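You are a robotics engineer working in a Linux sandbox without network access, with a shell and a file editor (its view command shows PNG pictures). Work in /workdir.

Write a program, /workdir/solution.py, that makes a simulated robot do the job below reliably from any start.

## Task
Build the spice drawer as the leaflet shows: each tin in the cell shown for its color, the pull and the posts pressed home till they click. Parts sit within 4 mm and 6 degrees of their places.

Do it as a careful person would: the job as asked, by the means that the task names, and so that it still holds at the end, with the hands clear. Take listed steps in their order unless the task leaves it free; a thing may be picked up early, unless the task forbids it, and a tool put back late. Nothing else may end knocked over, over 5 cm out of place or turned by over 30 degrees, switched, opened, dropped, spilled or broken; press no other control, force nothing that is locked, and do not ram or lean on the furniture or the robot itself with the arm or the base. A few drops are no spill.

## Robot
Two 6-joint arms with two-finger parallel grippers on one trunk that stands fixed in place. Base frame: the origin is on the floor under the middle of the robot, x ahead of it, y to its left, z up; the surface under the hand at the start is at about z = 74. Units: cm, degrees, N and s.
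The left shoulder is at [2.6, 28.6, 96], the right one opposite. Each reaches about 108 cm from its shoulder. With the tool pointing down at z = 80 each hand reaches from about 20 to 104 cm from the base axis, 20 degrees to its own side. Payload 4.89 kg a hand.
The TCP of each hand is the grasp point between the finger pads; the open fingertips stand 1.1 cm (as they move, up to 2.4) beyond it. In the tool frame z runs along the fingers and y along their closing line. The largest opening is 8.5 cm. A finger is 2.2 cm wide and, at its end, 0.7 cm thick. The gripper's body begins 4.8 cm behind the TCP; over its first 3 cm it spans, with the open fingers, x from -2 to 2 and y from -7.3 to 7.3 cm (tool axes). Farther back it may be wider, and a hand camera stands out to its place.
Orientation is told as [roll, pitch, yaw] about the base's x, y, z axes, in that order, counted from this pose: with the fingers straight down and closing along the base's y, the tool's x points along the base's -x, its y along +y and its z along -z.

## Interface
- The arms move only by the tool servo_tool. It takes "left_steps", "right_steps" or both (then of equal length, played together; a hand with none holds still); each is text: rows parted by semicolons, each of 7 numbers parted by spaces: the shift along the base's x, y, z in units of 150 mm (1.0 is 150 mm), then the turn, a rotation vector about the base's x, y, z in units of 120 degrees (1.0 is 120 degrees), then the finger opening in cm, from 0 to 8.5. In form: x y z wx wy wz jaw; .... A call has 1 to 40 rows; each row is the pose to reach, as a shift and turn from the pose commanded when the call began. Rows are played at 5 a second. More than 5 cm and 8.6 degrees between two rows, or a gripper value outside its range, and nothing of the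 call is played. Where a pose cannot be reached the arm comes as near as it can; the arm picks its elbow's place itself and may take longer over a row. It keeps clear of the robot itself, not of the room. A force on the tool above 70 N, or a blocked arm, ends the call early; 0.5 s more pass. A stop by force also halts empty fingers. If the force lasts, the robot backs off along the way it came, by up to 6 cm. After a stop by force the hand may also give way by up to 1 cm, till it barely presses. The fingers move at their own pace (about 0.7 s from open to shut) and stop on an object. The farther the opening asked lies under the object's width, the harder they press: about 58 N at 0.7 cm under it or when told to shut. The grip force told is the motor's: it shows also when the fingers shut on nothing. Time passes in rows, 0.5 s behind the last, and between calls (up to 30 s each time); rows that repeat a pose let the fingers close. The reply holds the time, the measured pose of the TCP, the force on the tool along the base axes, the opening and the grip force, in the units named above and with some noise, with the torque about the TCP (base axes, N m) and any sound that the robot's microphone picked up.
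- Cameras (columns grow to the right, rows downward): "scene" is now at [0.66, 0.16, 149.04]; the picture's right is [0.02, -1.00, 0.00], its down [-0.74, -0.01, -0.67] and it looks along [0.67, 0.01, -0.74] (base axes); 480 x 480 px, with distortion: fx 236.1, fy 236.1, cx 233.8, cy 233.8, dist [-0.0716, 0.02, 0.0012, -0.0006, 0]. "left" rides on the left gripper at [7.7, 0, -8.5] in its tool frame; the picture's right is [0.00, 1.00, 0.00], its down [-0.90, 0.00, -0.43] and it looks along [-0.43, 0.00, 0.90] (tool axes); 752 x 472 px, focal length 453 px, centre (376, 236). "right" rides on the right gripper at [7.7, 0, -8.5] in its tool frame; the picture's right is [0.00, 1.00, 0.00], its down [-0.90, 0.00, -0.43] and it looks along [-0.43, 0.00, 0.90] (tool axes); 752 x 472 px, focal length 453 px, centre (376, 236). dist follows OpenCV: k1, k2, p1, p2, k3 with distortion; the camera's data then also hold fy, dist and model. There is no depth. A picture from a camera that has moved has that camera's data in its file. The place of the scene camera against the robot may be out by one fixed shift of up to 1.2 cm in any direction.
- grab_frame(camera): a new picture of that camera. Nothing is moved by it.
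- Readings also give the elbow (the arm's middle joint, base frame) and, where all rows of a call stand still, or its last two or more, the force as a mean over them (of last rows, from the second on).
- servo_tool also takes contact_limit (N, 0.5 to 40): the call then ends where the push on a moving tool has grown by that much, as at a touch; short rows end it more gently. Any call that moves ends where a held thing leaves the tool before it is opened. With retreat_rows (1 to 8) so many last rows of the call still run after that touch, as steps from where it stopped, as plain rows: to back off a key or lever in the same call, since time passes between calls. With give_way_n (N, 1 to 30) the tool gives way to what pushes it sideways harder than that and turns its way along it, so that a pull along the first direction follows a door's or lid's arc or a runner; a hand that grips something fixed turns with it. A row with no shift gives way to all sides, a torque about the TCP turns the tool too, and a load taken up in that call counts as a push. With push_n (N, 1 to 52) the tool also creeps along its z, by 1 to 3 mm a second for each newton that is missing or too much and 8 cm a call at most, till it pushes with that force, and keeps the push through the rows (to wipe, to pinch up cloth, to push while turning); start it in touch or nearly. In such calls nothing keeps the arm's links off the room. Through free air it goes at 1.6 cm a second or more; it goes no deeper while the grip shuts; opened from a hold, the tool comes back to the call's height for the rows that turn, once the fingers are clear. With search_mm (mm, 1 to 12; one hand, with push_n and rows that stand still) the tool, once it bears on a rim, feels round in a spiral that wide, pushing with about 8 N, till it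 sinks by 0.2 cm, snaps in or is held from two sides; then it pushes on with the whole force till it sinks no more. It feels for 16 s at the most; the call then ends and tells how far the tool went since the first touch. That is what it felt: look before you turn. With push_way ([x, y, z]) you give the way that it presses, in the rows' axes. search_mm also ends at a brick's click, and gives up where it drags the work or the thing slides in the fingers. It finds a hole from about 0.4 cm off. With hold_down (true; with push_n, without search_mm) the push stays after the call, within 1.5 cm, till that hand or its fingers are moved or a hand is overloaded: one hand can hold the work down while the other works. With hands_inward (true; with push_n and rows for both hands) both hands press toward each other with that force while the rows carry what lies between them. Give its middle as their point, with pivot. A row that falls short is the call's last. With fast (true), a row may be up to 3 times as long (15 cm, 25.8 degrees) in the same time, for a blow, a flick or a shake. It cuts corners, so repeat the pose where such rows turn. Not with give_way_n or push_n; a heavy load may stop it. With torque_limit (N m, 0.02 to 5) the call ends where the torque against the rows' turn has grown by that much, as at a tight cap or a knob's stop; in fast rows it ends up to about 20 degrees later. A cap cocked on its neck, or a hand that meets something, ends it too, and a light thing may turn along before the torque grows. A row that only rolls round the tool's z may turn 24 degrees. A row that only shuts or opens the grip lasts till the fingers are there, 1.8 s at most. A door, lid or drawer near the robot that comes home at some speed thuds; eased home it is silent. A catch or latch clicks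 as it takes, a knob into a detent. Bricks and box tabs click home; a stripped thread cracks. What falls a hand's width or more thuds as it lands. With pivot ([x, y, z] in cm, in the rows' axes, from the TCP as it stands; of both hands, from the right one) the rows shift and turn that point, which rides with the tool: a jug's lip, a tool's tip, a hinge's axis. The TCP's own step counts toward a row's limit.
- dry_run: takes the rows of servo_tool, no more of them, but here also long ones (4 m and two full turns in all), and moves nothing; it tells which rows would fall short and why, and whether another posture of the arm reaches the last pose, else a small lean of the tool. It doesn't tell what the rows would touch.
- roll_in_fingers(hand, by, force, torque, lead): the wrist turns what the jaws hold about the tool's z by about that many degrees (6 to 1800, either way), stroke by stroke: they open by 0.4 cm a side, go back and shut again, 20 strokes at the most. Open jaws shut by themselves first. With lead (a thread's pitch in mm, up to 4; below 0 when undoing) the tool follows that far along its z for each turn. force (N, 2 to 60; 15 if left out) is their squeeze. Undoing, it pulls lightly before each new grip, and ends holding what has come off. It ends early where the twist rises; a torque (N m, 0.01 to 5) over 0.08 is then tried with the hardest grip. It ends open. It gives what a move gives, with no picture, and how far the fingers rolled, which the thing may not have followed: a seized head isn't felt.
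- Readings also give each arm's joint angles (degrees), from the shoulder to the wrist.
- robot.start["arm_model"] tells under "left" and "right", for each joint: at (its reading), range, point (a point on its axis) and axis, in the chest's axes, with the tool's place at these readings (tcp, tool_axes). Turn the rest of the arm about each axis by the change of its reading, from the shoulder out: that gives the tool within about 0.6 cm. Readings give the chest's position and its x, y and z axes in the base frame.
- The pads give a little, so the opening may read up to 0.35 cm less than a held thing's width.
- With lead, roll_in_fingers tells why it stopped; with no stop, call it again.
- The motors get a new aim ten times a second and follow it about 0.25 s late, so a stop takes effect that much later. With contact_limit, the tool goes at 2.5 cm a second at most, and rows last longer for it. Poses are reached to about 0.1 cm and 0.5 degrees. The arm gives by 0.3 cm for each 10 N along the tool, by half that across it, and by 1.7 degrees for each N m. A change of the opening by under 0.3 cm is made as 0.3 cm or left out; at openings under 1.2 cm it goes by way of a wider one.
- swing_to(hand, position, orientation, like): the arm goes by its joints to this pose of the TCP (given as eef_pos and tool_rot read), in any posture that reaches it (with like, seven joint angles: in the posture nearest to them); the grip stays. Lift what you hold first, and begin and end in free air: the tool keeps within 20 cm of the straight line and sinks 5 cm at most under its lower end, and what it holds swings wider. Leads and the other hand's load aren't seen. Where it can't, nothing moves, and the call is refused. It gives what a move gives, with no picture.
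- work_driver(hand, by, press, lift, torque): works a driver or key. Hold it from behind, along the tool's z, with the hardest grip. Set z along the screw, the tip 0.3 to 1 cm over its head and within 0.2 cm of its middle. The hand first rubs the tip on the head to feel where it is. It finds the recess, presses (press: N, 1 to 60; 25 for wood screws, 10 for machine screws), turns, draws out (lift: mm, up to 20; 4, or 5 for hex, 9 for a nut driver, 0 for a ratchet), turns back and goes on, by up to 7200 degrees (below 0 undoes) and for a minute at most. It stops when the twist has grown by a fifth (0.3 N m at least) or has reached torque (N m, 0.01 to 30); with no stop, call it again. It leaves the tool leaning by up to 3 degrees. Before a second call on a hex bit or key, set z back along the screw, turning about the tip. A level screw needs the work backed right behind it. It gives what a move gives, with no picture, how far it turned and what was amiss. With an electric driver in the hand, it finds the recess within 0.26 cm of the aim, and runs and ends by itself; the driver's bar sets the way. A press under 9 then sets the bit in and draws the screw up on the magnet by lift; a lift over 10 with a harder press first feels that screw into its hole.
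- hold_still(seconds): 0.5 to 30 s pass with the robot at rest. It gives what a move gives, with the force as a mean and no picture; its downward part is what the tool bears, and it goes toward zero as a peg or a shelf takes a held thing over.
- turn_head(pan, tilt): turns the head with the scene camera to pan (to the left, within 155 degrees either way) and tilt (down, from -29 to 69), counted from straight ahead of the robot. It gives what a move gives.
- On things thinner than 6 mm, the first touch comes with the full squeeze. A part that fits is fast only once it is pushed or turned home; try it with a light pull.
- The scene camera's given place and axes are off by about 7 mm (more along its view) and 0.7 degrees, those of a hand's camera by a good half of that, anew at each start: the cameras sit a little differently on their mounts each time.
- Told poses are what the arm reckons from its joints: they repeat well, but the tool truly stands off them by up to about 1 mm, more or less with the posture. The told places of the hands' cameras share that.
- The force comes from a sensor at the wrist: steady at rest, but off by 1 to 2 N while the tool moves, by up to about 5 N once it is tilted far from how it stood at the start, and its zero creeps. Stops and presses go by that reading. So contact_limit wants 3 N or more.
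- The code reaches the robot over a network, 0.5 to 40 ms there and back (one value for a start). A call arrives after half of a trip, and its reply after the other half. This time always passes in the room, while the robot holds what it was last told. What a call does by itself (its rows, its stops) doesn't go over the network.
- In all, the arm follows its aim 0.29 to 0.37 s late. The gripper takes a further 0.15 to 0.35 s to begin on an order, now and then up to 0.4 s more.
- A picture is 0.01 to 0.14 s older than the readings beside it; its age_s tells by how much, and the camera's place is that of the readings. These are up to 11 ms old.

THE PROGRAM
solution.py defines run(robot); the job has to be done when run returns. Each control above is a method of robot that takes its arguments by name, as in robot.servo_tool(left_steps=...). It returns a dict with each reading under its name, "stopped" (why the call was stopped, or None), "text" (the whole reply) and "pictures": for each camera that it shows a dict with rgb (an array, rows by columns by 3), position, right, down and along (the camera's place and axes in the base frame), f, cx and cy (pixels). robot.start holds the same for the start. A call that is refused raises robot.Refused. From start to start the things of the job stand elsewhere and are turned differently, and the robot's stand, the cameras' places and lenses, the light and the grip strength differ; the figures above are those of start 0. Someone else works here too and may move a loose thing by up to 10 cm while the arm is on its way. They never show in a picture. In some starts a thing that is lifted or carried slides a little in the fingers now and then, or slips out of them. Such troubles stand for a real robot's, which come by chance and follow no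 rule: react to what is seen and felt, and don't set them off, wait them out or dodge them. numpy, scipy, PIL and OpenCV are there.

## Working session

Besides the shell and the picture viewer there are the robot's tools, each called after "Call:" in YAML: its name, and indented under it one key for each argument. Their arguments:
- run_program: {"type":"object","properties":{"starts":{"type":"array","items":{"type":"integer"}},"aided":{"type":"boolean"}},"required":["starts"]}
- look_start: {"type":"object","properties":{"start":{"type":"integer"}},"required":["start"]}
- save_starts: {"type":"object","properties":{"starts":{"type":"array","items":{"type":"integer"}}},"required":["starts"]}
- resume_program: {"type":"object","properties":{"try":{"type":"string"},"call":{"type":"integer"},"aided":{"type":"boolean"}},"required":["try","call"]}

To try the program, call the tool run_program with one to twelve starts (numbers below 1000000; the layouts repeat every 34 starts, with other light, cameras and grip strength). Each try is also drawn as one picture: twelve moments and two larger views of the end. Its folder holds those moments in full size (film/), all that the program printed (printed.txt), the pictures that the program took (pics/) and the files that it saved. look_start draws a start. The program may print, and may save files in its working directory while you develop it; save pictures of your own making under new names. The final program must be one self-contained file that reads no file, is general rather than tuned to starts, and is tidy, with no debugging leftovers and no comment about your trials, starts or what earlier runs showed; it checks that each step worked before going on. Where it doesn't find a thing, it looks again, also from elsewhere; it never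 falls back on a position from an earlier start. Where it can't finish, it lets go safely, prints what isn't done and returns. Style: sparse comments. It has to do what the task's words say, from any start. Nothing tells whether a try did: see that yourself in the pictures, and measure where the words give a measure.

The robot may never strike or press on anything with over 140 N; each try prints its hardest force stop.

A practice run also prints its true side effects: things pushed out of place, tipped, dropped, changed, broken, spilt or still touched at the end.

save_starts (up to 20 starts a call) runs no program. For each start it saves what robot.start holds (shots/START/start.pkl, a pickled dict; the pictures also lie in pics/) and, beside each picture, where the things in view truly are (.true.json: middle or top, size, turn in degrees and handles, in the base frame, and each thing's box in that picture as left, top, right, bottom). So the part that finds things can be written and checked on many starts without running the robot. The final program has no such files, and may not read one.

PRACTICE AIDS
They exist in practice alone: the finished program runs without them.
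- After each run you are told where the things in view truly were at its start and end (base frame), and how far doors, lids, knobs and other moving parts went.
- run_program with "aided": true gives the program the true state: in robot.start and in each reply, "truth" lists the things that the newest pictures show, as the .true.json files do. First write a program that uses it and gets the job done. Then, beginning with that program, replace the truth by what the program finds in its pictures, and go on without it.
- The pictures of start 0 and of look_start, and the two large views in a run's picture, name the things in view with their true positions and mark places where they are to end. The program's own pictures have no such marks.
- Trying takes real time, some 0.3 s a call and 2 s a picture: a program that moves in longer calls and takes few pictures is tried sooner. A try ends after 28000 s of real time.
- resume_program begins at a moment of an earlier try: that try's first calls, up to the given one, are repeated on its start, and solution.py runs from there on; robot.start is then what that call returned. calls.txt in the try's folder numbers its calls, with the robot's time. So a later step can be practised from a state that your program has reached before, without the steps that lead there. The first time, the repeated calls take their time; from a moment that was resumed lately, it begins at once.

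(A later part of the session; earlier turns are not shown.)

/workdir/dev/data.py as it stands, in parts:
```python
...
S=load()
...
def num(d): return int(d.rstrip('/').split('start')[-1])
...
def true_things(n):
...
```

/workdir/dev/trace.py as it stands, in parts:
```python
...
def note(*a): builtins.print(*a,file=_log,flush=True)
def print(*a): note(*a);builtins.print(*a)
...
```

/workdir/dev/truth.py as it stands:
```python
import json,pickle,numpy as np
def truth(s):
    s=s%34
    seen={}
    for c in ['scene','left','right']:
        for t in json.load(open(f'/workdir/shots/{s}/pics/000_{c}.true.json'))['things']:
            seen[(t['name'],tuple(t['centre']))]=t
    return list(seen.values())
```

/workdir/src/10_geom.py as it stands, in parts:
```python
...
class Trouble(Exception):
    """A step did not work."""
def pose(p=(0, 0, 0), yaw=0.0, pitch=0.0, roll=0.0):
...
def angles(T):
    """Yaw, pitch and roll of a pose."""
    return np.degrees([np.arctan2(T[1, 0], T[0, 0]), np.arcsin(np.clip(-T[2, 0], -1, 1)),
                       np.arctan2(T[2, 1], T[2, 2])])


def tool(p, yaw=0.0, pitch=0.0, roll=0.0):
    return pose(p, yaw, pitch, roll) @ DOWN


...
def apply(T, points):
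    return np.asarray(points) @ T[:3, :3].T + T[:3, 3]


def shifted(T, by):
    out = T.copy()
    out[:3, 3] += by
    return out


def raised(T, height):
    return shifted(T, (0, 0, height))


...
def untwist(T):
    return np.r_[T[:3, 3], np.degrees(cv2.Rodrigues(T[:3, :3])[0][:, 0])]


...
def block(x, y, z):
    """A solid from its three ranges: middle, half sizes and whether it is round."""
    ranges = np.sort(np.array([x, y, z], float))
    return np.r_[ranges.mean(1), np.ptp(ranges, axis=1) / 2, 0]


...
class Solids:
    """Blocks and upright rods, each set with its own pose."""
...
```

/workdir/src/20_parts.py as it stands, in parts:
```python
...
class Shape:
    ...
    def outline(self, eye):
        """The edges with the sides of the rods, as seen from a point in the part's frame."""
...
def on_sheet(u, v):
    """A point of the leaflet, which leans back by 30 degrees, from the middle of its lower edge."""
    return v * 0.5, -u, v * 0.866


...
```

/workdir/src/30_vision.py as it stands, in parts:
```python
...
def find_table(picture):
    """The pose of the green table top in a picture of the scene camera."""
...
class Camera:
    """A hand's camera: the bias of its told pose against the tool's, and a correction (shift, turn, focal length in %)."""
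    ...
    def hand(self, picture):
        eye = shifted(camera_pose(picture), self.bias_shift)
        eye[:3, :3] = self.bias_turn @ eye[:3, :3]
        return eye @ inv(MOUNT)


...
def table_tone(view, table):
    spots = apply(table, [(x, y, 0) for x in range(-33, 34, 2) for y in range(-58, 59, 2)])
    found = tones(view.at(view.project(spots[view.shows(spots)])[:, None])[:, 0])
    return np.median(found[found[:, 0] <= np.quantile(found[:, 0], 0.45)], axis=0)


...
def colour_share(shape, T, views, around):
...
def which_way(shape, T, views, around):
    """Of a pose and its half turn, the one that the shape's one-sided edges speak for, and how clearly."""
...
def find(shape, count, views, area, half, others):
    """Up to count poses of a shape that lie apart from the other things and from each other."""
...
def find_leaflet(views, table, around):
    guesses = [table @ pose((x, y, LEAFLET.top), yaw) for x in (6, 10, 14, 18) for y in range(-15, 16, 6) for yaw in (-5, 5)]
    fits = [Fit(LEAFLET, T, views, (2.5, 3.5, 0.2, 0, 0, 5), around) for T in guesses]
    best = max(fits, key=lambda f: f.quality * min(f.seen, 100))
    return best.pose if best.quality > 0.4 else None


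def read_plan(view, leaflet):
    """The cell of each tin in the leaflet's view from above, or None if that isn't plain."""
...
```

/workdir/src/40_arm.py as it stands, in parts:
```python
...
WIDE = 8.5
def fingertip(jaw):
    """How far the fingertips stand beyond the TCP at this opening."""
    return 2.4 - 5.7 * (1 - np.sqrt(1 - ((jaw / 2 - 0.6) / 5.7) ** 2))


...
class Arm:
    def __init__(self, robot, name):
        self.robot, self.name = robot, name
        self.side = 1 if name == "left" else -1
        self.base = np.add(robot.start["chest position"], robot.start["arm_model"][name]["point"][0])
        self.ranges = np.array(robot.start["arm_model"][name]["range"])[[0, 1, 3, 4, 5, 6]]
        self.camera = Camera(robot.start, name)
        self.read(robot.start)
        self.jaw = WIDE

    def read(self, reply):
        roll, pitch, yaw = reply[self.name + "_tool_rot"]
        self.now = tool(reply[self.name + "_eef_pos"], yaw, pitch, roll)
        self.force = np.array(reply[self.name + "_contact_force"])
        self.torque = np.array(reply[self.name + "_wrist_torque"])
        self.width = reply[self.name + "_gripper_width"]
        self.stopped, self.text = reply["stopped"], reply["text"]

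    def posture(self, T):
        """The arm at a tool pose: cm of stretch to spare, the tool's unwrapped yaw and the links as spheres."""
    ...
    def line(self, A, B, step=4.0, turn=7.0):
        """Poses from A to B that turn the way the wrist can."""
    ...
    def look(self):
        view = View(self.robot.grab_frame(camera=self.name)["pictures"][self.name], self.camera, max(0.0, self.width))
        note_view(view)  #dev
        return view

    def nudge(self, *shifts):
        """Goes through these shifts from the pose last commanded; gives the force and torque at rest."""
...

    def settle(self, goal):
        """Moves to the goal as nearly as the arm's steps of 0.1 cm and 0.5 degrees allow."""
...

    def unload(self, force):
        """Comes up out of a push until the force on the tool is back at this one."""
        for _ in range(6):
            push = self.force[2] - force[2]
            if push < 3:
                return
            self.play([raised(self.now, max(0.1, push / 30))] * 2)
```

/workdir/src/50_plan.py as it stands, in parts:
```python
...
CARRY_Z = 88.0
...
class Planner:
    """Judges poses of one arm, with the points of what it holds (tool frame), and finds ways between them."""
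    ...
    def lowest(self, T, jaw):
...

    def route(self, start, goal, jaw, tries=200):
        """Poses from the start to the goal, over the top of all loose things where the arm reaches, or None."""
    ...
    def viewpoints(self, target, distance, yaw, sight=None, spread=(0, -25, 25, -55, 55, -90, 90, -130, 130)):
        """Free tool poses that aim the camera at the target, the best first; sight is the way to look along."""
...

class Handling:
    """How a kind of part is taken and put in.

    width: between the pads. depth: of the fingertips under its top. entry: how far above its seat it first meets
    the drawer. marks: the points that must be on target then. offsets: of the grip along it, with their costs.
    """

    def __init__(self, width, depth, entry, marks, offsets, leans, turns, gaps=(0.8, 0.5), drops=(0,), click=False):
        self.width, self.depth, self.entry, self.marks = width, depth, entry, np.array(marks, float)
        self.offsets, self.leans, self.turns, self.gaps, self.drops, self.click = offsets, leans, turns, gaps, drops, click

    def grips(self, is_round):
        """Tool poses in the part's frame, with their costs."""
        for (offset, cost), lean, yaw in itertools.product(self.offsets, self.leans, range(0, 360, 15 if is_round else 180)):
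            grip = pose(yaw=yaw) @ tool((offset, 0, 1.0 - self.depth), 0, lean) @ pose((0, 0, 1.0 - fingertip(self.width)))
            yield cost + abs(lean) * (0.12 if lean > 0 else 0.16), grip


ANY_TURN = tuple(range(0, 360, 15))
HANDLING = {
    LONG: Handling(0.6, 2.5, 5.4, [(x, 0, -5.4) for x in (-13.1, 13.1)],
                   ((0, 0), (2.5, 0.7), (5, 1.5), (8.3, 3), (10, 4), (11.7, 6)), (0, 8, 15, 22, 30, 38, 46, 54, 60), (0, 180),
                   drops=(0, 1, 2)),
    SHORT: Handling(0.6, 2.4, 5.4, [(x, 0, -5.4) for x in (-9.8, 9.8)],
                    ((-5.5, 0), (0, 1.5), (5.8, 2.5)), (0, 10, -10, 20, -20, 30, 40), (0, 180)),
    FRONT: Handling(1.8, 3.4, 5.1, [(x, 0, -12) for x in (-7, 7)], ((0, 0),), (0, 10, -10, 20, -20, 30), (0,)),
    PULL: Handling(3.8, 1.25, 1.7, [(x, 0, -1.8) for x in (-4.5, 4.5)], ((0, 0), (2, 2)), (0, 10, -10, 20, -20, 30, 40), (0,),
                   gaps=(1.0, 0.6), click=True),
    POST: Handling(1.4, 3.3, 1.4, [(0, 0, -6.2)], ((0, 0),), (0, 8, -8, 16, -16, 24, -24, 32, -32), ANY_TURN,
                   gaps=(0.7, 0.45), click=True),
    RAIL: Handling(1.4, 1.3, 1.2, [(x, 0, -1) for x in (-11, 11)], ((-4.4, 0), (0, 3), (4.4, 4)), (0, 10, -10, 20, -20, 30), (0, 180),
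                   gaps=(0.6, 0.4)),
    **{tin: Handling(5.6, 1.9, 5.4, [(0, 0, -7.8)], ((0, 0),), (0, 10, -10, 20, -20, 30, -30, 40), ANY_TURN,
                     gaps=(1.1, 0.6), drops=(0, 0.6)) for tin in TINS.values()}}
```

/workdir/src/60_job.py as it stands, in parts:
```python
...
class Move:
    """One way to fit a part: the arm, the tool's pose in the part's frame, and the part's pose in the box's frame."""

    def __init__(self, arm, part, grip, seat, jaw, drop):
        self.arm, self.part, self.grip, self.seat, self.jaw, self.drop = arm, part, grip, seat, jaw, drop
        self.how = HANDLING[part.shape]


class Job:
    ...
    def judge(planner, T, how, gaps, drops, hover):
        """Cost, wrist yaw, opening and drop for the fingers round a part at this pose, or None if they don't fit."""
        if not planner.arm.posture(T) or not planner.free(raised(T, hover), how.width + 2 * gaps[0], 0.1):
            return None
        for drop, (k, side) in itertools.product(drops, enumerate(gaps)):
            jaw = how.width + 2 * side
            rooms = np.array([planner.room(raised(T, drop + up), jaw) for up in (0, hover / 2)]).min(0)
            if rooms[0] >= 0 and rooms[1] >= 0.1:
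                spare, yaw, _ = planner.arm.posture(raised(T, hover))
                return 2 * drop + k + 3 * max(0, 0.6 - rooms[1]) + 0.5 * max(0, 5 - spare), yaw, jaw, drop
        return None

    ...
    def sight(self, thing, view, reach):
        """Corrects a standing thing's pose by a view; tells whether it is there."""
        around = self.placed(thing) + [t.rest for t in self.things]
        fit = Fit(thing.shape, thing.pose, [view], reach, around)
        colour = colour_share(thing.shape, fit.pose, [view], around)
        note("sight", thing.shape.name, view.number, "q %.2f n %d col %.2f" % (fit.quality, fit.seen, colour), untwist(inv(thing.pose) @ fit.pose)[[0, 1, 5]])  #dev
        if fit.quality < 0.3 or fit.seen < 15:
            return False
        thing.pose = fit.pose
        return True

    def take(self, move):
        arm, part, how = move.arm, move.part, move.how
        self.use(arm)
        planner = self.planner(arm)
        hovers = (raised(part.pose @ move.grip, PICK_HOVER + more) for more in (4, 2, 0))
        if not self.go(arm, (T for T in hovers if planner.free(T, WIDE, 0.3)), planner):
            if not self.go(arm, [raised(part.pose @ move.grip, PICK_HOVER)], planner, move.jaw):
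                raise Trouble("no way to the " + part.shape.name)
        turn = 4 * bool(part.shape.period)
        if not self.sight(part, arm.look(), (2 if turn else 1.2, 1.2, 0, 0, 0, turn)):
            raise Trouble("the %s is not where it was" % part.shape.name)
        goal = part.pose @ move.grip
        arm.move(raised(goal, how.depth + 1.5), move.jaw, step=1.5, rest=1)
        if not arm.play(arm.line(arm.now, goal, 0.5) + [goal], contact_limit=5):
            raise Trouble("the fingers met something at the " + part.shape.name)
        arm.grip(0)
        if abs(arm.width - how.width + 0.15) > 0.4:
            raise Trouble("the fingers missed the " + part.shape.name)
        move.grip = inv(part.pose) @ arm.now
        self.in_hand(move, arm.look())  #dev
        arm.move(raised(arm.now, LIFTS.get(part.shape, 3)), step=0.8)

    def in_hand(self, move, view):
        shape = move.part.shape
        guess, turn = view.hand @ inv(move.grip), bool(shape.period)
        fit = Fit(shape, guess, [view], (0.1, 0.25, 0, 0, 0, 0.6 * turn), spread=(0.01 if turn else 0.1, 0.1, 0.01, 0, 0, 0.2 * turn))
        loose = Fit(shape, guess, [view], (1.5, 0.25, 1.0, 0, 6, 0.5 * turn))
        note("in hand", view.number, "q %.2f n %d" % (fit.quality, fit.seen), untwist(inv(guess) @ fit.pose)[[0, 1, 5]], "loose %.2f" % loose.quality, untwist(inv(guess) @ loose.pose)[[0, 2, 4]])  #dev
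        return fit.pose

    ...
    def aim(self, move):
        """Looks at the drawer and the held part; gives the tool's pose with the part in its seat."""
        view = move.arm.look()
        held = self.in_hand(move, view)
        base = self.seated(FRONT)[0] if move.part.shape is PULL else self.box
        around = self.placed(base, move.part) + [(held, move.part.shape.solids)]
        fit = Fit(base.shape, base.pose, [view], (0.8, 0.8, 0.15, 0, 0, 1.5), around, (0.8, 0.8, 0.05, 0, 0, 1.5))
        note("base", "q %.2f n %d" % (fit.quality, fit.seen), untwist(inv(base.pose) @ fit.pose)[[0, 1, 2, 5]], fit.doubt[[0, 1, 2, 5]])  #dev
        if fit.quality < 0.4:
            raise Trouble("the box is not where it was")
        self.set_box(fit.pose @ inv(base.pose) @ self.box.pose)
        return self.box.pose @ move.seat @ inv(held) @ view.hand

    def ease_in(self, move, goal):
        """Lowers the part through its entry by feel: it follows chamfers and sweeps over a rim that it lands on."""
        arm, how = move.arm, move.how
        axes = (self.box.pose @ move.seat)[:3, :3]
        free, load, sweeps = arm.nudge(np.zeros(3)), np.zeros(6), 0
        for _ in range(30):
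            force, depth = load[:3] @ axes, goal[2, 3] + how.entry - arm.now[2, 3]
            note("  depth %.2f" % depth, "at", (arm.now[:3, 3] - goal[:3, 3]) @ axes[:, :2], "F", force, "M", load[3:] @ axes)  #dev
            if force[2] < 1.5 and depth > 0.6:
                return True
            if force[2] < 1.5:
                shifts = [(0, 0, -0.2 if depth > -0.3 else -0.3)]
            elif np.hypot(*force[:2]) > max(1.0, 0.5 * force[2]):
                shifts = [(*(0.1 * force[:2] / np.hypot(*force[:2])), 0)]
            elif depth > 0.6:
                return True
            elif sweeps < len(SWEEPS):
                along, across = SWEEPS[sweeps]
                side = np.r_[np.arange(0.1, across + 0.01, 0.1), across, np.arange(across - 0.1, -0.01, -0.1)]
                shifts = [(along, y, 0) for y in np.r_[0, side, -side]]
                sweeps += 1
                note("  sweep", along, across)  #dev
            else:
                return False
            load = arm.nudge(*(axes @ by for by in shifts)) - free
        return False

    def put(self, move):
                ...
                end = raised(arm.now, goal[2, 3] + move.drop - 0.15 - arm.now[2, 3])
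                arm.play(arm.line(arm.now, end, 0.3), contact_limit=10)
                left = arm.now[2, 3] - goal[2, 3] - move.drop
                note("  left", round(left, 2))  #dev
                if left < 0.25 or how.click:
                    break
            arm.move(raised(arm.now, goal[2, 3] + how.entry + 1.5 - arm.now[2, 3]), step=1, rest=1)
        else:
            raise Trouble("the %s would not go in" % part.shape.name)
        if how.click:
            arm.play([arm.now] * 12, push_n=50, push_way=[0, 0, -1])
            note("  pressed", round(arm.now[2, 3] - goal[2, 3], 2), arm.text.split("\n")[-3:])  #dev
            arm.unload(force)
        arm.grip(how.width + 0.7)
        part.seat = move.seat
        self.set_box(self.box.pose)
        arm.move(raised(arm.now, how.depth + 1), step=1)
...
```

```bash
cd /workdir && cp src/60_job.py tmp/old_job.py && python3 - <<'E'
import re
p='src/50_plan.py';s=open(p).read()
i=s.index('class Handling:')
s=s[:i]+'''class Handling:
    """How a kind of part is taken and put in.

    width: between the pads. depth: of the fingertips under its top. entry: how far above its seat it first meets
    the drawer. lift: how deep it stands in its rest. offsets: of the grip along it, with their costs.
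    gaps: beside each finger. drops: how far above its seat it may be let go.
    """

    def __init__(self, width, depth, entry, lift, offsets, leans, turns, gaps=(0.8, 0.5), drops=(0,), click=False):
        self.width, self.depth, self.entry, self.lift, self.offsets = width, depth, entry, lift, offsets
        self.leans, self.turns, self.gaps, self.drops, self.click = leans, turns, gaps, drops, click

    def grips(self, is_round):
        """Tool poses in the part's frame with their costs, the cheapest first."""
        grips = [(cost + abs(lean) * (0.12 if lean > 0 else 0.16),
                  pose(yaw=yaw) @ tool((offset, 0, 1.0 - self.depth), 0, lean) @ pose((0, 0, 1.0 - fingertip(self.width))))
                 for offset, cost in self.offsets for lean in self.leans for yaw in range(0, 360, 15 if is_round else 180)]
        return sorted(grips, key=lambda g: g[0])


def hooks(shape, jaw):
    """Tool poses in a part's frame with the sides of the fingers against the top edge at its +y."""
    for lean in (30, 20, 40, 48, -20, -30):
        way = np.sign(lean)
        yield tool((0, shape.high[1], 0), -90 * way, lean) @ pose((1.1 * way, 0, 0.9 - fingertip(jaw)))


def presses():
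    """Tool poses in a part's frame with a shut fingertip on the middle of its top."""
    for lean, yaw in itertools.product((0, 12, 24), range(0, 360, 30)):
        yield tool((0, 0, 0), yaw, lean) @ pose((0.9 * bool(lean), 0.3, -fingertip(0)))


ANY_TURN = tuple(range(0, 360, 15))
HANDLING = {
    LONG: Handling(0.6, 2.5, 5.4, 1.8, ((0, 0), (2.5, 0.7), (5, 1.5), (8.3, 3), (10, 4), (11.7, 6)),
                   (0, 8, 15, 22, 30, 38, 46, 54), (0, 180), drops=(0, 1, 2)),
    SHORT: Handling(0.6, 2.4, 5.4, 1.8, ((-5.5, 0), (0, 1.5), (5.8, 2.5)), (0, 10, -10, 20, -20, 30, 40), (0, 180)),
    FRONT: Handling(1.8, 3.4, 5.1, 2.0, ((0, 0), (-5, 3), (5, 3)), (0, 10, -10, 20, -20, 30), (0,)),
    PULL: Handling(3.8, 1.25, 1.7, 0.3, ((0, 0), (2, 2)), (0, 10, -10, 20, -20, 30, 40), (0,), gaps=(1.0, 0.6), click=True),
    POST: Handling(1.4, 3.3, 1.4, 1.2, ((0, 0),), (0, 8, -8, 16, -16, 24, -24, 32, -32), ANY_TURN, gaps=(0.7, 0.45), click=True),
    RAIL: Handling(1.4, 1.3, 1.2, 0.4, ((-4.4, 0), (0, 2), (4.4, 4)), (0, 10, -10, 20, -20, 30), (0, 180), gaps=(0.6, 0.4)),
    **{tin: Handling(5.6, 1.9, 5.4, 0.3, ((0, 0),), (0, 10, -10, 20, -20, 30, -30, 40), ANY_TURN, gaps=(1.1, 0.6), drops=(0, 0.6))
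       for tin in TINS.values()}}
'''
open(p,'w').write(s)

p='src/40_arm.py';s=open(p).read()
s=s.replace('''        self.stopped, self.text = reply["stopped"], reply["text"]
''','''        self.stopped, self.text = reply["stopped"], reply["text"]
        self.clicks += any(line.startswith("heard") and ("snap" in line or "click" in line) for line in self.text.splitlines())
''').replace('''        self.camera = Camera(robot.start, name)
        self.read(robot.start)
        self.jaw = WIDE
''','''        self.camera = Camera(robot.start, name)
        self.jaw, self.clicks = WIDE, 0
        self.read(robot.start)
''')
i=s.index('    def unload(')
s=s[:i]+'''    def lower(self, z, limit, step=0.3):
        """Goes straight down to this height or to a touch; tells whether it got there."""
        end = raised(self.now, z - self.now[2, 3])
        return self.play(self.line(self.now, end, step), contact_limit=limit)

    def press(self, most, free, travel=0.5):
        """Pushes down in steps until a click, this force or the end of the travel, and comes up out of the push.

        Gives the height at which the tool then stands.
        """
        clicks, floor = self.clicks, self.now[2, 3] - travel
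        for _ in range(9):
            push = self.force[2] - free[2]
            if self.clicks > clicks or push > most - 2 or self.now[2, 3] < floor:
                break
            self.nudge(np.array([0, 0, -np.clip((most - push) / 25, 0.1, 0.45)]))
            note("  press", round(self.now[2, 3] - floor - travel, 2), self.force - free, self.clicks - clicks)  #dev
        for _ in range(6):
            push = self.force[2] - free[2]
            if push < 4:
                break
            self.nudge(np.array([0, 0, max(0.1, push / 30)]))
        return self.now[2, 3]
'''
open(p,'w').write(s)
E
rm src/60_job.py
cat > src/60_bench.py <<'E'
# ---------------------------------------------------------------- what stands where

STOCK = {FRONT: 1, **{tin: 1 for tin in TINS.values()}, SHORT: 3, LONG: 2, POST: 4, RAIL: 2, PULL: 1}
NO_LOAD = np.zeros((0, 3))


class Missing(Trouble):
    """A part is not where it was thought to be."""


class Thing:
    """home is where it stood at first, seat its pose in the box's frame once it is fitted."""

    def __init__(self, shape, T):
        self.shape, self.pose, self.home, self.seat = shape, T, T, None

    @property
    def rest(self):
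        return self.home, RESTS.get(self.shape, [])


def turned_like(T, old):
    """Of a pose and its half turn, the one nearer to an earlier pose."""
    return T if T[:3, 0] @ old[:3, 0] > 0 else T @ pose(yaw=180)


class Bench:
    """Knows the table and the things on it, and gets the arms about."""

    def __init__(self, robot):
        self.arms = [Arm(robot, "right"), Arm(robot, "left")]
        self.table = find_table(robot.start["pictures"]["scene"])
        self.things, self.views, self.table_doubt = [], [], 4.0
        self.box = self.leaflet = self.plan = self.busy = None

    def other(self, arm):
        return self.arms[arm is self.arms[0]]

    def stock(self, shape):
        return [t for t in self.things if t.shape is shape and t.seat is None]

    def seated(self, shape):
        return [t for t in self.things if t.shape is shape and t.seat is not None]

    def placed(self, *skip):
        return [(t.pose, t.shape.solids) for t in self.things if t not in skip]

    def around(self, *skip):
        return self.placed(*skip) + [t.rest for t in self.things]

    def planner(self, arm, skip=(), load=NO_LOAD, alone=False):
        room = TABLE.solids + [block((-150, 60), (self.table_doubt - 61.9, -90), (-74, 150)), block((36, 70), (-90, 150), (-74, 150))]
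        leaflet, half = (self.table @ pose((6, 0, 0)), 40) if self.leaflet is None else (self.leaflet, 22)
        walls = [(self.table, room), (leaflet @ pose(pitch=30), [block((-0.7, 4), (-half, half), (0, 30.5))]),
                 (np.eye(4), [block((-10, 21), (-57, 57), (0, 81))])]
        things = self.placed(*skip) + [t.rest for t in self.things if t not in skip or not len(load)]
        if self.plan is None:
            things.append((self.table, [block((-35, 35), (-60, 60), (0, 13))]))
        return Planner(arm, None if alone else self.other(arm), walls, things, load)

    def set_box(self, T):
        self.box.pose = T
        for thing in self.things:
            if thing.seat is not None:
                thing.pose = T @ thing.seat

    # ---- getting about

    def go(self, arm, goals, planner, jaw=WIDE, holding=False):
        """Takes the arm to the first of the goals that it finds a way to."""
        for goal in itertools.islice(goals, 4):
            path = planner.route(arm.now, goal, jaw if holding else max(jaw, arm.width))
            if path:
                if arm.play(path + [goal], None if holding else jaw):
                    return True
                if arm.stopped and not holding:
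                    self.table_doubt += 1.0
                    raise Trouble("the %s arm met something" % arm.name)
                return False
        return False

    def park(self, arm):
        planner = self.planner(arm)
        goals = (tool((x, arm.side * y, 106), arm.side * yaw)
                 for x, y in ((40, 42), (44, 34), (44, 24)) for yaw in (0, -30, 30, -60, 60))
        return self.go(arm, (T for T in goals if planner.free(T, WIDE, 2)), planner)

    def use(self, arm):
        """Sends the other arm out of the way."""
        if self.busy is not arm:
            self.park(self.other(arm))
        self.busy = arm

    def nearest_arms(self, point):
        return sorted(self.arms, key=lambda a: np.linalg.norm(point[:2] - a.base[:2]) - 8 * (a is self.busy))

    def view_of(self, arm, target, distance, yaw=None, **options):
        self.use(arm)
        planner = self.planner(arm)
        yaw = angles(self.table)[0] if yaw is None else yaw
        return arm.look() if self.go(arm, planner.viewpoints(target, distance, yaw, **options), planner) else None

    # ---- looking

    def survey(self, shift=0.0):
        spots = [apply(self.table, (x + shift / 2, y + shift, 2)) for x, y in
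                 ((-14, -42), (10, -42), (10, -14), (-14, -14), (-14, 14), (10, 14), (10, 42), (-14, 42))]
        for spot in spots:
            for arm in self.arms if spot[1] < 0 else self.arms[::-1]:
                view = self.view_of(arm, spot, 42)
                if view:
                    view.tone = table_tone(view, self.table)
                    self.views.append(view)
                    break
        for arm in self.arms:
            arm.camera.tone = np.median([v.tone for v in self.views if v.camera is arm.camera] or [v.tone for v in self.views], axis=0)

    def find_all(self, shape, count, others):
        for shift in (7, -7, None):
            poses = find(shape, count, self.views, self.table, (34, 59), others)
            if len(poses) == count:
                return poses
            if shift:
                self.survey(shift)
        raise Trouble("the %s was not found" % shape.name)

    def calibrate(self, arm, around):
        """Corrects the arm's camera on the box; gives the close views."""
        centre, close = self.box.pose[:3, 3], []
        heading = np.degrees(np.arctan2(*(centre - arm.base)[1::-1]))
        for turn, distance in ((110, 30), (40, 26), (-40, 34), (-110, 30))[::arm.side]:
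            close.append(self.view_of(arm, centre, distance, heading + turn, spread=(0, -15, 15, -30, 30, -50, 50)))
        close = [v for v in close if v]
        for views in (close + [v for v in self.views if v.camera is arm.camera], close):
            box, used = calibrate(arm.camera, self.box.pose, views, around)
            if len([v for v in close if v in used]) >= min(3, max(len(close), 1)):
                self.box.pose = box
                note("calibrated", arm.name, arm.camera.error, len(used), box[:3, 3], angles(box))  #dev
                return close
            arm.camera.error = np.zeros(7)
            found = find(BOX, 1, close[-2:], self.box.pose, (14, 14), [])
            self.box.pose = found[0] if found else self.box.pose
        return []

    def turn_right_way(self, thing, views):
        """Settles which way round a part stands, with more looks from its sides where that isn't plain."""
        for side in (30, 210, 120, 300, 70, 250, None):
            around = self.around(thing)
            thing.pose, margin = which_way(thing.shape, thing.pose, views, around)
            thing.home = thing.pose
            note("which way", thing.shape.name, angles(thing.pose)[0], margin)  #dev
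            if margin > 9 or side is None:
                return
            arm, yaw = self.nearest_arms(thing.pose[:3, 3])[0], np.degrees(np.arctan2(thing.pose[1, 3], thing.pose[0, 3])) + side - 60
            view = self.view_of(arm, thing.pose[:3, 3] - (0, 0, 2), 27, yaw, sight=apply(pose(yaw=yaw), (0.64, 0, -0.77)))
            if view:
                views = views + [view]
                thing.pose = Fit(thing.shape, thing.pose, [view], (0.7, 0.7, 0, 0, 0, 2), around).pose

    def read_leaflet(self):
        ahead = self.table[:3, :3] @ (0.82, 0, -0.57)
        views = [v for v in self.views if abs(apply(inv(self.table), v.hand[:3, 3])[1]) < 25]
        for y, distance in ((-4, 36), (-12, 32), (4, 32), (-18, 38), (12, 38)):
            target = apply(self.table, (16, y, 7)) if self.leaflet is None else apply(self.leaflet, on_sheet(10.5 + y / 4, 6))
            view = self.view_of(self.nearest_arms(target)[0], target, distance, sight=ahead)
            if view:
                views.append(view)
                self.leaflet = find_leaflet(views, self.table, self.placed())
                plan = self.leaflet is not None and read_plan(view, self.leaflet)
                if plan:
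                    return plan
        raise Trouble("the leaflet could not be read")

    def look_round(self):
        self.survey()
        self.box = Thing(BOX, self.find_all(BOX, 1, [])[0])
        front = find(FRONT, 1, self.views, self.table, (34, 59), [])
        close = []
        for arm in sorted(self.arms, key=lambda a: a is not self.busy):
            around = [(T, FRONT.solids) for T in front]
            close += self.calibrate(arm, around) or self.calibrate(arm, around)
        self.things = [self.box]
        for shape, count in STOCK.items():
            if shape is POST:
                rack = Thing(POST_RACK, self.find_all(POST_RACK, 1, self.things)[0])
                self.things += [rack] + [Thing(POST, rack.pose @ pose((x, 0, 4.8))) for x in (-6.3, -2.1, 2.1, 6.3)]
            else:
                self.things += [Thing(shape, T) for T in self.find_all(shape, count, self.things)]
        fit = Fit(TABLE, self.table, self.views, (4.5, 4.5, 0, 0, 0, 2.5), self.placed())
        note("table q %.2f n %d" % (fit.quality, fit.seen), fit.pose[:2, 3], angles(fit.pose)[0].round(1), untwist(inv(self.table) @ fit.pose), fit.doubt)  #dev
        if fit.quality > 0.3:
            self.table, self.table_doubt = fit.pose, self.table_doubt - 4
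        for t in self.things: note(t.shape.name, t.pose[:3, 3], angles(t.pose)[0].round(1))  #dev
        self.plan = self.read_leaflet()
        note(self.plan, "leaflet", untwist(inv(self.table) @ self.leaflet))  #dev
        self.turn_right_way(self.box, close)
        for shape in (FRONT, PULL):
            self.turn_right_way(self.stock(shape)[0], self.views + close)
        pickle.dump((self.table, self.leaflet, [(t.shape.name, t.pose) for t in self.things]), open("bench.pkl", "wb"))  #dev

    def look_again(self, shape):
        """Finds the loose parts of this shape anew."""
        self.views = []
        self.survey()
        parts = self.stock(shape)
        others = [t for t in self.things if t not in parts]
        if shape is POST:
            rack = self.stock(POST_RACK)[0]
            others.remove(rack)
            change = turned_like(self.find_all(POST_RACK, 1, others)[0], rack.pose) @ inv(rack.pose)
            for thing in parts + [rack]:
                thing.pose = thing.home = change @ thing.home
            return
        for part, T in zip(parts, self.find_all(shape, len(parts), others)):
            part.pose = part.home = T
            if shape.period == 360:
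                self.turn_right_way(part, self.views)

    def sight(self, thing, view):
        """Corrects a standing thing's pose by a close view."""
        around, turn = self.around(thing), 4 * bool(thing.shape.period)
        fit = Fit(thing.shape, thing.pose, [view], (2 if turn else 1.2, 1.2, 0, 0, 0, turn), around)
        colour = colour_share(thing.shape, fit.pose, [view], around)  #dev
        note("sight", thing.shape.name, view.number, "q %.2f n %d col %.2f" % (fit.quality, fit.seen, colour), untwist(inv(thing.pose) @ fit.pose)[[0, 1, 5]])  #dev
        if fit.quality < 0.3 or fit.seen < 15:
            raise Missing("the %s is not where it was" % thing.shape.name)
        if thing.home is thing.pose:
            thing.home = fit.pose
        thing.pose = fit.pose
E
cat > src/70_job.py <<'E'
# ---------------------------------------------------------------- the job

HOVER = 8.0
REST_PLAY = 4.2
SWEEPS = [(0, 0.3), (0.15, 0.3), (-0.3, 0.3), (0.45, 0.4), (-0.6, 0.4)]


class Move:
    """One way to fit a part: the arm, the tool's pose in the part's frame, and the part's pose in the box's frame."""

    def __init__(self, cost, arm, part, grip, seat, jaw, drop):
        self.cost, self.arm, self.part, self.grip, self.seat, self.jaw, self.drop = cost, arm, part, grip, seat, jaw, drop
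        self.shape, self.how = part.shape, HANDLING[part.shape]

    @property
    def holding(self):
        return self.arm.jaw == 0 and abs(self.arm.width - self.how.width + 0.1) < 0.35


class Job(Bench):
    def __init__(self, robot):
        super().__init__(robot)
        self.drawn = set()

    # ---- choosing a grip

    @staticmethod
    def judge(planner, T, how, gaps, drops, hover):
        """Cost, wrist yaw, opening and drop for the fingers round a part at this pose, or None if they don't fit."""
        if not planner.arm.posture(T) or not planner.free(raised(T, hover), how.width + 2 * gaps[0], 0.1):
            return None
        for drop, (k, side) in itertools.product(drops, enumerate(gaps)):
            jaw = how.width + 2 * side
            rooms = np.array([planner.room(raised(T, drop + up), jaw) for up in (0, hover / 2)]).min(0)
            if rooms[0] >= 0 and rooms[1] >= 0.1:
                spare, yaw, _ = planner.arm.posture(raised(T, hover))
                return 2 * drop + k + 3 * max(0, 0.6 - rooms[1]) + 0.5 * max(0, 5 - spare), yaw, jaw, drop
        return None

    def moves(self, shape, seat, parts):
        """Ways for either arm to take one of the parts and put it in the seat, the best first."""
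        how, found = HANDLING[shape], []
        for arm, part in itertools.product(self.arms, parts):
            planner, puts = self.planner(arm, [part], alone=True), {}
            for cost, grip in how.grips(not shape.period):
                cost += 0.6 * (arm is not self.busy)
                if len(found) > 8 and cost > min(m.cost for m in found) + 1:
                    break
                take = self.judge(planner, part.pose @ grip, how, how.gaps, (0,), HOVER)
                for turn in how.turns if take else ():
                    goal = self.box.pose @ seat @ pose(yaw=turn) @ grip
                    key = tuple(np.round(goal.ravel(), 2) + 0)
                    if key not in puts:
                        puts[key] = self.judge(planner, goal, how, (0.35,), how.drops, how.entry + 4)
                    if puts[key]:
                        total = cost + take[0] + puts[key][0] + abs(take[1] - puts[key][1]) / 90
                        found.append(Move(total, arm, part, grip, seat @ pose(yaw=turn), take[2], puts[key][3]))
        return sorted(found, key=lambda m: m.cost)

    def carrier(self, move, alone=False):
        load = apply(inv(move.grip), move.shape.outline((50, 0, 0))[:, 0])
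        return self.planner(move.arm, [move.part], load[::len(load) // 60 + 1], alone)

    def choose(self, shape, seat):
        moves = self.moves(shape, seat, self.stock(shape))
        if (not moves or moves[0].cost > 8.5) and self.draw_near(shape, seat, moves[0].cost if moves else np.inf):
            moves = self.moves(shape, seat, self.stock(shape))
        for move in moves[:4] + moves[4::len(moves) // 12 + 1]:
            start = raised(move.part.pose @ move.grip, move.how.lift + 1.5)
            goal = raised(self.box.pose @ move.seat @ move.grip, move.how.entry + 2.5)
            if self.carrier(move, alone=True).route(start, goal, move.how.width, 60):
                note("chose", shape.name, move.arm.name, round(move.cost, 1), "grip", move.grip[:3, 3], angles(move.grip @ DOWN), "put", angles(goal @ DOWN), round(move.jaw, 1), move.drop)  #dev
                return move
        raise Trouble("no arm can bring the %s to its place" % shape.name)

    # ---- drawing a far part nearer

    def shift_stock(self, shape, by):
        for thing in self.things:
            if thing.shape is shape:
                thing.home = shifted(thing.home, by)
                thing.pose = thing.home if thing.seat is None else thing.pose

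    def draws(self, shape, seat):
        """Cost, part, side and distance of the slides across a part's length after which it can be taken."""
        group = [t for t in self.things if t.shape is shape]
        others = Solids(self.placed(*group) + [t.rest for t in self.things if t not in group])
        solids = [(t.home, s) for t in group for s in RESTS.get(shape, []) + shape.solids * (t.seat is None)]
        footprint = np.concatenate([apply(T, [s[:3] + s[3:6] * (u, v, -1) for u in np.linspace(-1, 1, 9) for v in (-1, 1)])
                                    for T, s in solids]) + (0, 0, 0.5)
        for part, side in itertools.product(self.stock(shape), (0, 180)):
            way = -(part.pose @ pose(yaw=side))[:3, 1]
            for distance in np.arange(1, 7) * REST_PLAY / 6 if shape in RESTS else np.arange(2.0, 21, 2):
                if others.distance(footprint + distance * way).min() < 0.4:
                    break
                self.shift_stock(shape, distance * way)
                moves = self.moves(shape, seat, [part])
                self.shift_stock(shape, -distance * way)
                if moves:
                    yield moves[0].cost + 0.15 * distance, part, side, distance

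    def draw_near(self, shape, seat, cost):
        """Hooks a part that is hard to reach and slides it, with its rest, to where it is easier; tells whether it did."""
        if not shape.period or shape in self.drawn or any(t.pose is not t.home for t in self.stock(shape)):
            return False
        jaw = min(WIDE, 1.2 * shape.high[0])
        for new_cost, part, side, distance in sorted(self.draws(shape, seat), key=lambda d: d[0]):
            if new_cost > cost - 2:
                break
            for hook, arm in itertools.product(hooks(shape, jaw), self.nearest_arms(part.pose[:3, 3])):
                stops = [pose(yaw=side) @ shifted(hook, (0, y, z)) for y, z in
                         ((0.7, HOVER), (0.7, 2), (0.7, 0), (-distance, 0), (0.7 - distance, 0.3), (0.7 - distance, 6))]
                planner = self.planner(arm, [part], alone=True)
                if all(planner.free(part.pose @ T, jaw, 0.1) for T in stops):
                    note("draw", shape.name, arm.name, distance, round(cost, 1), round(new_cost, 1), angles(part.pose @ stops[0] @ DOWN))  #dev
                    self.use(arm)
                    if not self.go(arm, [part.pose @ stops[0]], self.planner(arm), jaw):
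                        continue
                    self.sight(part, arm.look())
                    above, behind, end, clear, away = (part.pose @ T for T in stops[1:])
                    arm.move(above, step=1.5, rest=1)
                    if arm.move(behind, step=0.4, contact_limit=5):
                        arm.move(end, step=0.4, contact_limit=10)
                        slid = (arm.now[:3, 3] - behind[:3, 3]) * (1, 1, 0) + clear[:3, 3] - end[:3, 3]
                        self.shift_stock(shape, slid * (1, 1, 0))
                        self.drawn |= {shape} & set(RESTS)
                        arm.move(shifted(arm.now, clear[:3, 3] - end[:3, 3]), step=0.5)
                    arm.move(raised(arm.now, away[2, 3] - arm.now[2, 3]), step=1.2)
                    return True
        return False

    # ---- taking a part

    def take(self, move):
        arm, part, how = move.arm, move.part, move.how
        self.use(arm)
        planner = self.planner(arm)
        hovers = (raised(part.pose @ move.grip, HOVER + more) for more in (4, 2, 0))
        if not self.go(arm, (T for T in hovers if planner.free(T, WIDE, 0.3)), planner):
            if not self.go(arm, [raised(part.pose @ move.grip, HOVER)], planner, move.jaw):
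                raise Trouble("no way to the " + part.shape.name)
        self.sight(part, arm.look())
        goal = part.pose @ move.grip
        if np.any(np.less(self.planner(arm, [part]).room(goal, move.jaw), (-0.5, -0.25))):
            raise Trouble("no room for the fingers at the " + part.shape.name)
        arm.move(raised(goal, how.depth + 1.5), move.jaw, step=1.5, rest=1)
        if not arm.play(arm.line(arm.now, goal, 0.5) + [goal], contact_limit=5):
            raise Missing("the fingers met something at the " + part.shape.name)
        arm.grip(0)
        if not move.holding:
            raise Missing("the fingers missed the " + part.shape.name)
        move.grip = inv(part.pose) @ arm.now
        self.in_hand(move, arm.look())  #dev
        arm.move(raised(arm.now, (how.lift if part.pose is part.home else how.entry) + 1.5), step=0.8)
        self.check_hold(move)

    @staticmethod
    def check_hold(move):
        if not move.holding:
            raise Missing("the %s slipped out of the fingers" % move.shape.name)

    def in_hand(self, move, view):
        """The pose of the held part."""
        shape = move.shape
        guess, turn = view.hand @ inv(move.grip), bool(shape.period)
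        fit = Fit(shape, guess, [view], (0.1, 0.25, 0, 0, 0, 0.6 * turn), spread=(0.01 if turn else 0.1, 0.1, 0.01, 0, 0, 0.2 * turn))
        loose = Fit(shape, guess, [view], (1.5, 0.25, 1.5, 0, 8, 0.5 * turn))  #dev
        note("in hand", view.number, "q %.2f n %d" % (fit.quality, fit.seen), untwist(inv(guess) @ fit.pose)[[0, 1, 5]], "loose %.2f" % loose.quality, untwist(inv(guess) @ loose.pose)[[0, 2, 4]])  #dev
        return fit.pose

    def carry(self, move, goals):
        planner = self.carrier(move)
        there = self.go(move.arm, goals, planner, move.how.width, holding=True)
        self.check_hold(move)
        if not there:
            raise Trouble("no way on with the " + move.shape.name)

    def let_go(self, move):
        arm = move.arm
        arm.grip(move.how.width + 0.7)
        arm.move(raised(arm.now, move.how.depth + 1), step=1)
        arm.move(raised(arm.now, 5), WIDE, step=1.2, rest=1)

    def put_back(self, move):
        """Stands the held part where it came from."""
        arm, part, lift = move.arm, move.part, move.how.lift
        self.carry(move, [raised(part.home @ move.grip, lift + 2)])
        view = arm.look()
        goal = part.home @ inv(self.in_hand(move, view)) @ view.hand
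        arm.move(raised(goal, lift + 0.5), step=0.5, contact_limit=5)
        if part.shape in RESTS or part.shape is POST:
            self.ease_in(arm, goal, lift, part.home)
        arm.lower(goal[2, 3] - 0.3, 5)
        part.pose = part.home
        self.let_go(move)

    # ---- putting it in

    def find_box(self, move):
        """Carries the part to where the camera sees much of the box, and finds the box from there."""
        arm, planner = move.arm, self.carrier(move)
        above = raised(self.box.pose @ move.seat @ move.grip, move.how.entry + 2.5)
        inward = np.r_[self.box.pose[:2, 3] - above[:2, 3], 0]
        inward *= min(0.7, 8 / max(np.linalg.norm(inward), 1))
        up = np.array([0, 0, max(2, CARRY_Z - planner.lowest(above, move.how.width))])
        peeks = (shifted(above, a * inward + b * up) for a, b in ((1, 1), (0.5, 1), (0, 1), (1, 0.5), (0, 0.5), (0, 0)))
        self.carry(move, (T for T in peeks if planner.free(T, move.how.width, 0.3)))
        view = arm.look()
        held = [(self.in_hand(move, view), move.shape.solids)]
        for wide in (False, True):
            for T in find(BOX, 1, [view], self.box.pose, (13, 13), []) if wide else [self.box.pose]:
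                self.set_box(turned_like(T, self.box.pose))
                fit = Fit(BOX, self.box.pose, [view], (1, 1, 0.15, 0, 0, 2), self.placed(self.box, move.part) + held, (1, 1, 0.04, 0, 0, 2))
                note("box", "q %.2f n %d" % (fit.quality, fit.seen), untwist(inv(self.box.pose) @ fit.pose)[[0, 1, 2, 5]], fit.doubt[[0, 1, 2, 5]])  #dev
                if fit.quality > 0.5 and fit.seen > 25:
                    return self.set_box(fit.pose)
        raise Trouble("the box is not where it was")

    def aim(self, move):
        """Looks at the drawer and the held part from close by; gives the tool's pose with the part in its seat."""
        view = move.arm.look()
        held = self.in_hand(move, view)
        base = self.seated(FRONT)[0] if move.shape is PULL else self.box
        around = self.placed(base, move.part) + [(held, move.shape.solids)]
        fit = Fit(base.shape, base.pose, [view], (0.3, 0.3, 0.1, 0, 0, 0.5), around, (0.06, 0.06, 0.02, 0, 0, 0.12))
        note("base", "q %.2f n %d" % (fit.quality, fit.seen), untwist(inv(base.pose) @ fit.pose)[[0, 1, 2, 5]], fit.doubt[[0, 1, 2, 5]])  #dev
        if fit.quality > 0.5 and fit.seen > 25:
            self.set_box(fit.pose @ inv(base.pose) @ self.box.pose)
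        return self.box.pose @ move.seat @ inv(held) @ view.hand

    @staticmethod
    def ease_in(arm, goal, entry, frame):
        """Lowers a part through its entry by feel: it follows chamfers and sweeps over a rim that it lands on."""
        axes, enough = frame[:3, :3], min(0.6, entry / 2)
        free, load, sweeps = arm.nudge(np.zeros(3)), np.zeros(6), 0
        for _ in range(30):
            force, depth = load[:3] @ axes, goal[2, 3] + entry - arm.now[2, 3]
            note("  depth %.2f" % depth, "at", (arm.now[:3, 3] - goal[:3, 3]) @ axes[:, :2], "F", force, "M", load[3:] @ axes)  #dev
            if force[2] < 1.5 and depth > enough:
                return True
            if force[2] < 1.5:
                shifts = [(0, 0, -0.2 if depth > -0.3 else -0.3)]
            elif np.hypot(*force[:2]) > max(1.0, 0.5 * force[2]):
                shifts = [(*(0.1 * force[:2] / np.hypot(*force[:2])), 0)]
            elif depth > enough:
                return True
            elif sweeps < len(SWEEPS):
                along, across = SWEEPS[sweeps]
                side = np.r_[np.arange(0.1, across + 0.01, 0.1), across, np.arange(across - 0.1, -0.01, -0.1)]
                shifts = [(along, y, 0) for y in np.r_[0, side, -side]]
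                sweeps += 1
                note("  sweep", along, across)  #dev
            else:
                return False
            load = arm.nudge(*(axes @ by for by in shifts)) - free
        return False

    def insert(self, move):
        """One try to get the held part into its place; gives how far above its seat it stands and the free force."""
        arm, how = move.arm, move.how
        self.find_box(move)
        aside = self.box.pose[:3, 0] * (-0.4 if move.shape is FRONT else 0)
        goal = shifted(self.box.pose @ move.seat @ move.grip, aside)
        self.carry(move, [raised(goal, how.entry + 2.5)])
        arm.move(raised(goal, how.entry + (1.3 if move.shape is FRONT else 0.8)), step=0.5, rest=2, contact_limit=6)
        goal = self.aim(move)
        if move.shape is FRONT:
            arm.move(raised(shifted(goal, aside), how.entry + 0.4), step=0.5, rest=1)
        arm.settle(raised(goal, how.entry + 0.4))
        free = arm.force
        if self.ease_in(arm, goal, how.entry, self.box.pose @ move.seat):
            arm.lower(goal[2, 3] + move.drop - 0.15, 10)
        self.check_hold(move)
        left = arm.now[2, 3] - goal[2, 3]
        note("  left", round(left, 2))  #dev
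        return left, free

    def put(self, move):
        arm, part, how = move.arm, move.part, move.how
        clicks = arm.clicks
        for _ in range(3):
            left, free = self.insert(move)
            if left < move.drop + max(0.4, how.entry / 4):
                break
            arm.move(raised(arm.now, how.entry + 2.5 - left), step=0.8, rest=1)
        else:
            raise Trouble("the %s would not go in" % part.shape.name)
        if how.click and arm.clicks == clicks:
            arm.press(48, free, left + 0.4)
        part.seat = move.seat
        self.set_box(self.box.pose)
        self.let_go(move)
        view = arm.look()
        fit = Fit(part.shape, part.pose, [view], (0.4, 0.3, 1.0, 0, 2, 1 * bool(part.shape.period)), self.placed(part))
        note("seated", view.number, "q %.2f n %d" % (fit.quality, fit.seen), untwist(inv(part.pose) @ fit.pose))  #dev
        if arm.clicks == clicks if how.click else abs(left) > 0.2 or fit.quality < 0.3:
            self.press_home(part, arm)

    def press_home(self, part, arm):
        """Presses on the part's top with a fingertip, and so feels whether it is home."""
        how, planner = HANDLING[part.shape], self.planner(arm, [part])
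        spots = (part.pose @ T for T in presses())
        spots = sorted((T for T in spots if planner.free(T, 0, 0.1) and planner.free(raised(T, 6), WIDE, 0.3)),
                       key=lambda T: 4 * gap(T, tool(T[:3, 3], angles(T @ DOWN)[0]))[1] + gap(T, arm.now)[1])
        if not self.go(arm, (raised(T, 6) for T in spots), self.planner(arm), 0):
            raise Trouble("the %s can't be pressed home" % part.shape.name)
        top, clicks, free = arm.now[2, 3] - 6, arm.clicks, arm.nudge(np.zeros(3))
        arm.lower(top - 0.6, 5, step=0.4)
        left = arm.press(50 if how.click else 15, free[:3], arm.now[2, 3] - top + 0.5) - top
        note("  pressed home", round(left, 2), arm.clicks - clicks)  #dev
        arm.move(raised(arm.now, 6), step=1.2)
        if abs(left) > 0.3 and arm.clicks == clicks:
            part.pose, part.seat = raised(part.pose, max(left, 0)), None
            raise (Trouble if left > 0 else Missing)("the %s is not home" % part.shape.name)

    # ---- the steps

    def steps(self):
        front = pose((-15.48, 0, 6.0), -90)
        yield from ((LONG, pose((0, y, 0))) for y in ROWS)
        yield from ((SHORT, pose((x, 0, 0), 90)) for x in COLUMNS)
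        yield FRONT, front
        yield PULL, front @ pose((0, -0.69, -0.05))
        yield from ((TINS[colour], pose((*self.plan[colour], 2.4))) for colour in TINS)
        yield from ((POST, pose((x, y, 4.8))) for x, y in HOLES)
        yield from ((RAIL, pose((0, y, 4.6))) for y in (-10.4, 10.4))

    def free_hand(self, move):
        """After a trouble, leaves the hand empty and above the things."""
        arm = move.arm
        if move.holding:
            self.put_back(move)
        elif self.planner(arm).lowest(arm.now, arm.width) < CARRY_Z - 4:
            arm.grip(max(arm.width, move.jaw))
            arm.move(raised(arm.now, 6), step=1.2)

    def fit(self, shape, seat):
        for tries_left in (3, 2, 1, 0):
            move = None
            try:
                move = self.choose(shape, seat)
                self.take(move)
                return self.put(move)
            except Trouble as trouble:
                note("TROUBLE", trouble)  #dev
                if move:
                    self.free_hand(move)
                if not tries_left:
                    raise
                if isinstance(trouble, Missing) or move is None:
                    self.look_again(shape)

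    def build(self):
        self.look_round()
        for shape, seat in self.steps():
            note("=====", shape.name)  #dev
            self.fit(shape, seat)


def run(robot):
    job = Job(robot)
    try:
        job.build()
        print("The spice drawer is built.")
    except Trouble as trouble:
        left = [shape.name for shape, count in STOCK.items() for _ in range(count - len(job.seated(shape)))]
        print("Stopped: %s. Not fitted: %s." % (trouble, ", ".join(left)))
    for arm in job.arms:
        job.park(arm)
E
cat > dev/t_plan.py <<'E'
from data import *
import time
S.note=lambda *a:None
class R: pass
def job(n):
    r=R();r.start=pickle.load(open(f'/workdir/shots/{n}/start.pkl','rb'));J=S.Job(r)
    J.table_doubt=0;J.plan={'red': (-9.9, 0.0), 'green': (-3.3, 6.6), 'blue': (9.9, 0.0), 'yellow': (3.3, -6.6)}
    fs=[f for f in sorted(glob.glob('/workdir/runs/*/bench.pkl')) if num(os.path.dirname(f))%34==n]
    if fs:
        J.table,J.leaflet,th=pickle.load(open(fs[-1],'rb'));names={s.name:s for s in [*S.STOCK,S.BOX,S.POST_RACK]}
        J.things=[S.Thing(names[k],T) for k,T in th]
    else:
        yaw=round(S.angles(J.table)[0]/15)*15;J.table=S.pose(J.table[:3,3],yaw)@S.pose((1.7,1.5,0))
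        J.things=[S.Thing(s,T) for s,T in true_things(n)]
        far=max(S.apply(S.inv(J.table),S.apply(t.pose,[(13,0,0),(-13,0,0)]))[:,0].max() for t in J.things if t.shape is S.LONG)
        J.leaflet=J.table@S.pose((max(10,far+3),0,.5))
    J.box=[t for t in J.things if t.shape is S.BOX][0];return J
def fake(J,out):
    def play(self,poses,jaw=None,**k): self.now=poses[-1];return True
    S.Arm.play=play;S.Arm.look=lambda s:None;J.sight=lambda *a:None
    S.note=lambda *a:out.append('[draw %s %.1f %s>%s]'%(a[2][0],a[3],a[4],a[5])) if a[0]=='draw' else None
if __name__=='__main__':
  for n in map(int,sys.argv[1:]):
    J=job(n);out=[];t=time.time();fake(J,out)
    for sh,seat in J.steps():
        if not J.stock(sh): out.append(sh.name[:2]+':?');continue
        try: m=J.choose(sh,seat)
        except S.Trouble: out.append(sh.name[:2]+':NONE');p=J.stock(sh)[0];p.seat=seat
        else:
            m.part.seat=m.seat;J.use(m.arm);a=S.angles(m.grip@S.DOWN)
            if m.cost>3.5: out.append('%s%s%d'%(sh.name[0],m.arm.name[0].upper(),round(a[1]))+('/%d'%round(np.linalg.norm(m.grip[:2,3])) if sh is S.LONG else '')+('d%g'%m.drop if m.drop else '')+'(%.0f)'%m.cost)
        J.set_box(J.box.pose)
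    print(n,' '.join(out),'%.0fs'%(time.time()-t),flush=True)
E
cd dev; (OMP_NUM_THREADS=1 python3 t_plan.py 1 5 7 10 11 12 13 14 > ../tmp/p1.txt 2>&1 &  OMP_NUM_THREADS=1 python3 t_plan.py 22 23 26 28 29 31 33 > ../tmp/p2.txt 2>&1; wait); cat ../tmp/p1.txt ../tmp/p2.txt
```

```text
1 lR22/1(5) [draw r 2.1 inf>2.6] 6s
5 lL15/0(4) lR30/3(7) bR30(5) ra:NONE 5s
7 lL15/0(4) pu:? bR30(5) [draw r 1.4 inf>1.5] 5s
10 pL-10(4) [draw r 4.2 inf>1.7] 6s
11 lL15/3(4) lL30/1(5) pu:NONE yR30(4) 6s
12 gR30(4) [draw r 1.4 inf>1.2] 6s
13 [draw r 4.2 inf>1.4] 6s
14 lR22/3(5) pu:NONE rR-20(6) 5s
22 [draw r 0.7 inf>1.1] ra:NONE 12s
23 [draw l 2.8 9.6>6.3] lL15/5(5) lR38/6(8) pL30(8) bR20(5) pR32(4) [draw r 2.8 inf>4.5] rR-10(4) 8s
26 [draw l 2.8 8.8>6.6] lL15/5(6) lL46/1(7) pR32(4) rR-10(4) 7s
28 lR15/0(5) lR30/3(6) [draw r 3.5 inf>1.7] 5s
29 lR15/0(4) lR30/1(5) [draw l 6.0 inf>2.0] 6s
31 [draw l 3.5 10.5>7.1] lL22/6(6) lR38/6(9) bR30(5) pR32(4) ra:NONE 8s
33 lL30/3(8) lo:NONE fR20(6) pL20(5) bR20(4) 11s
```

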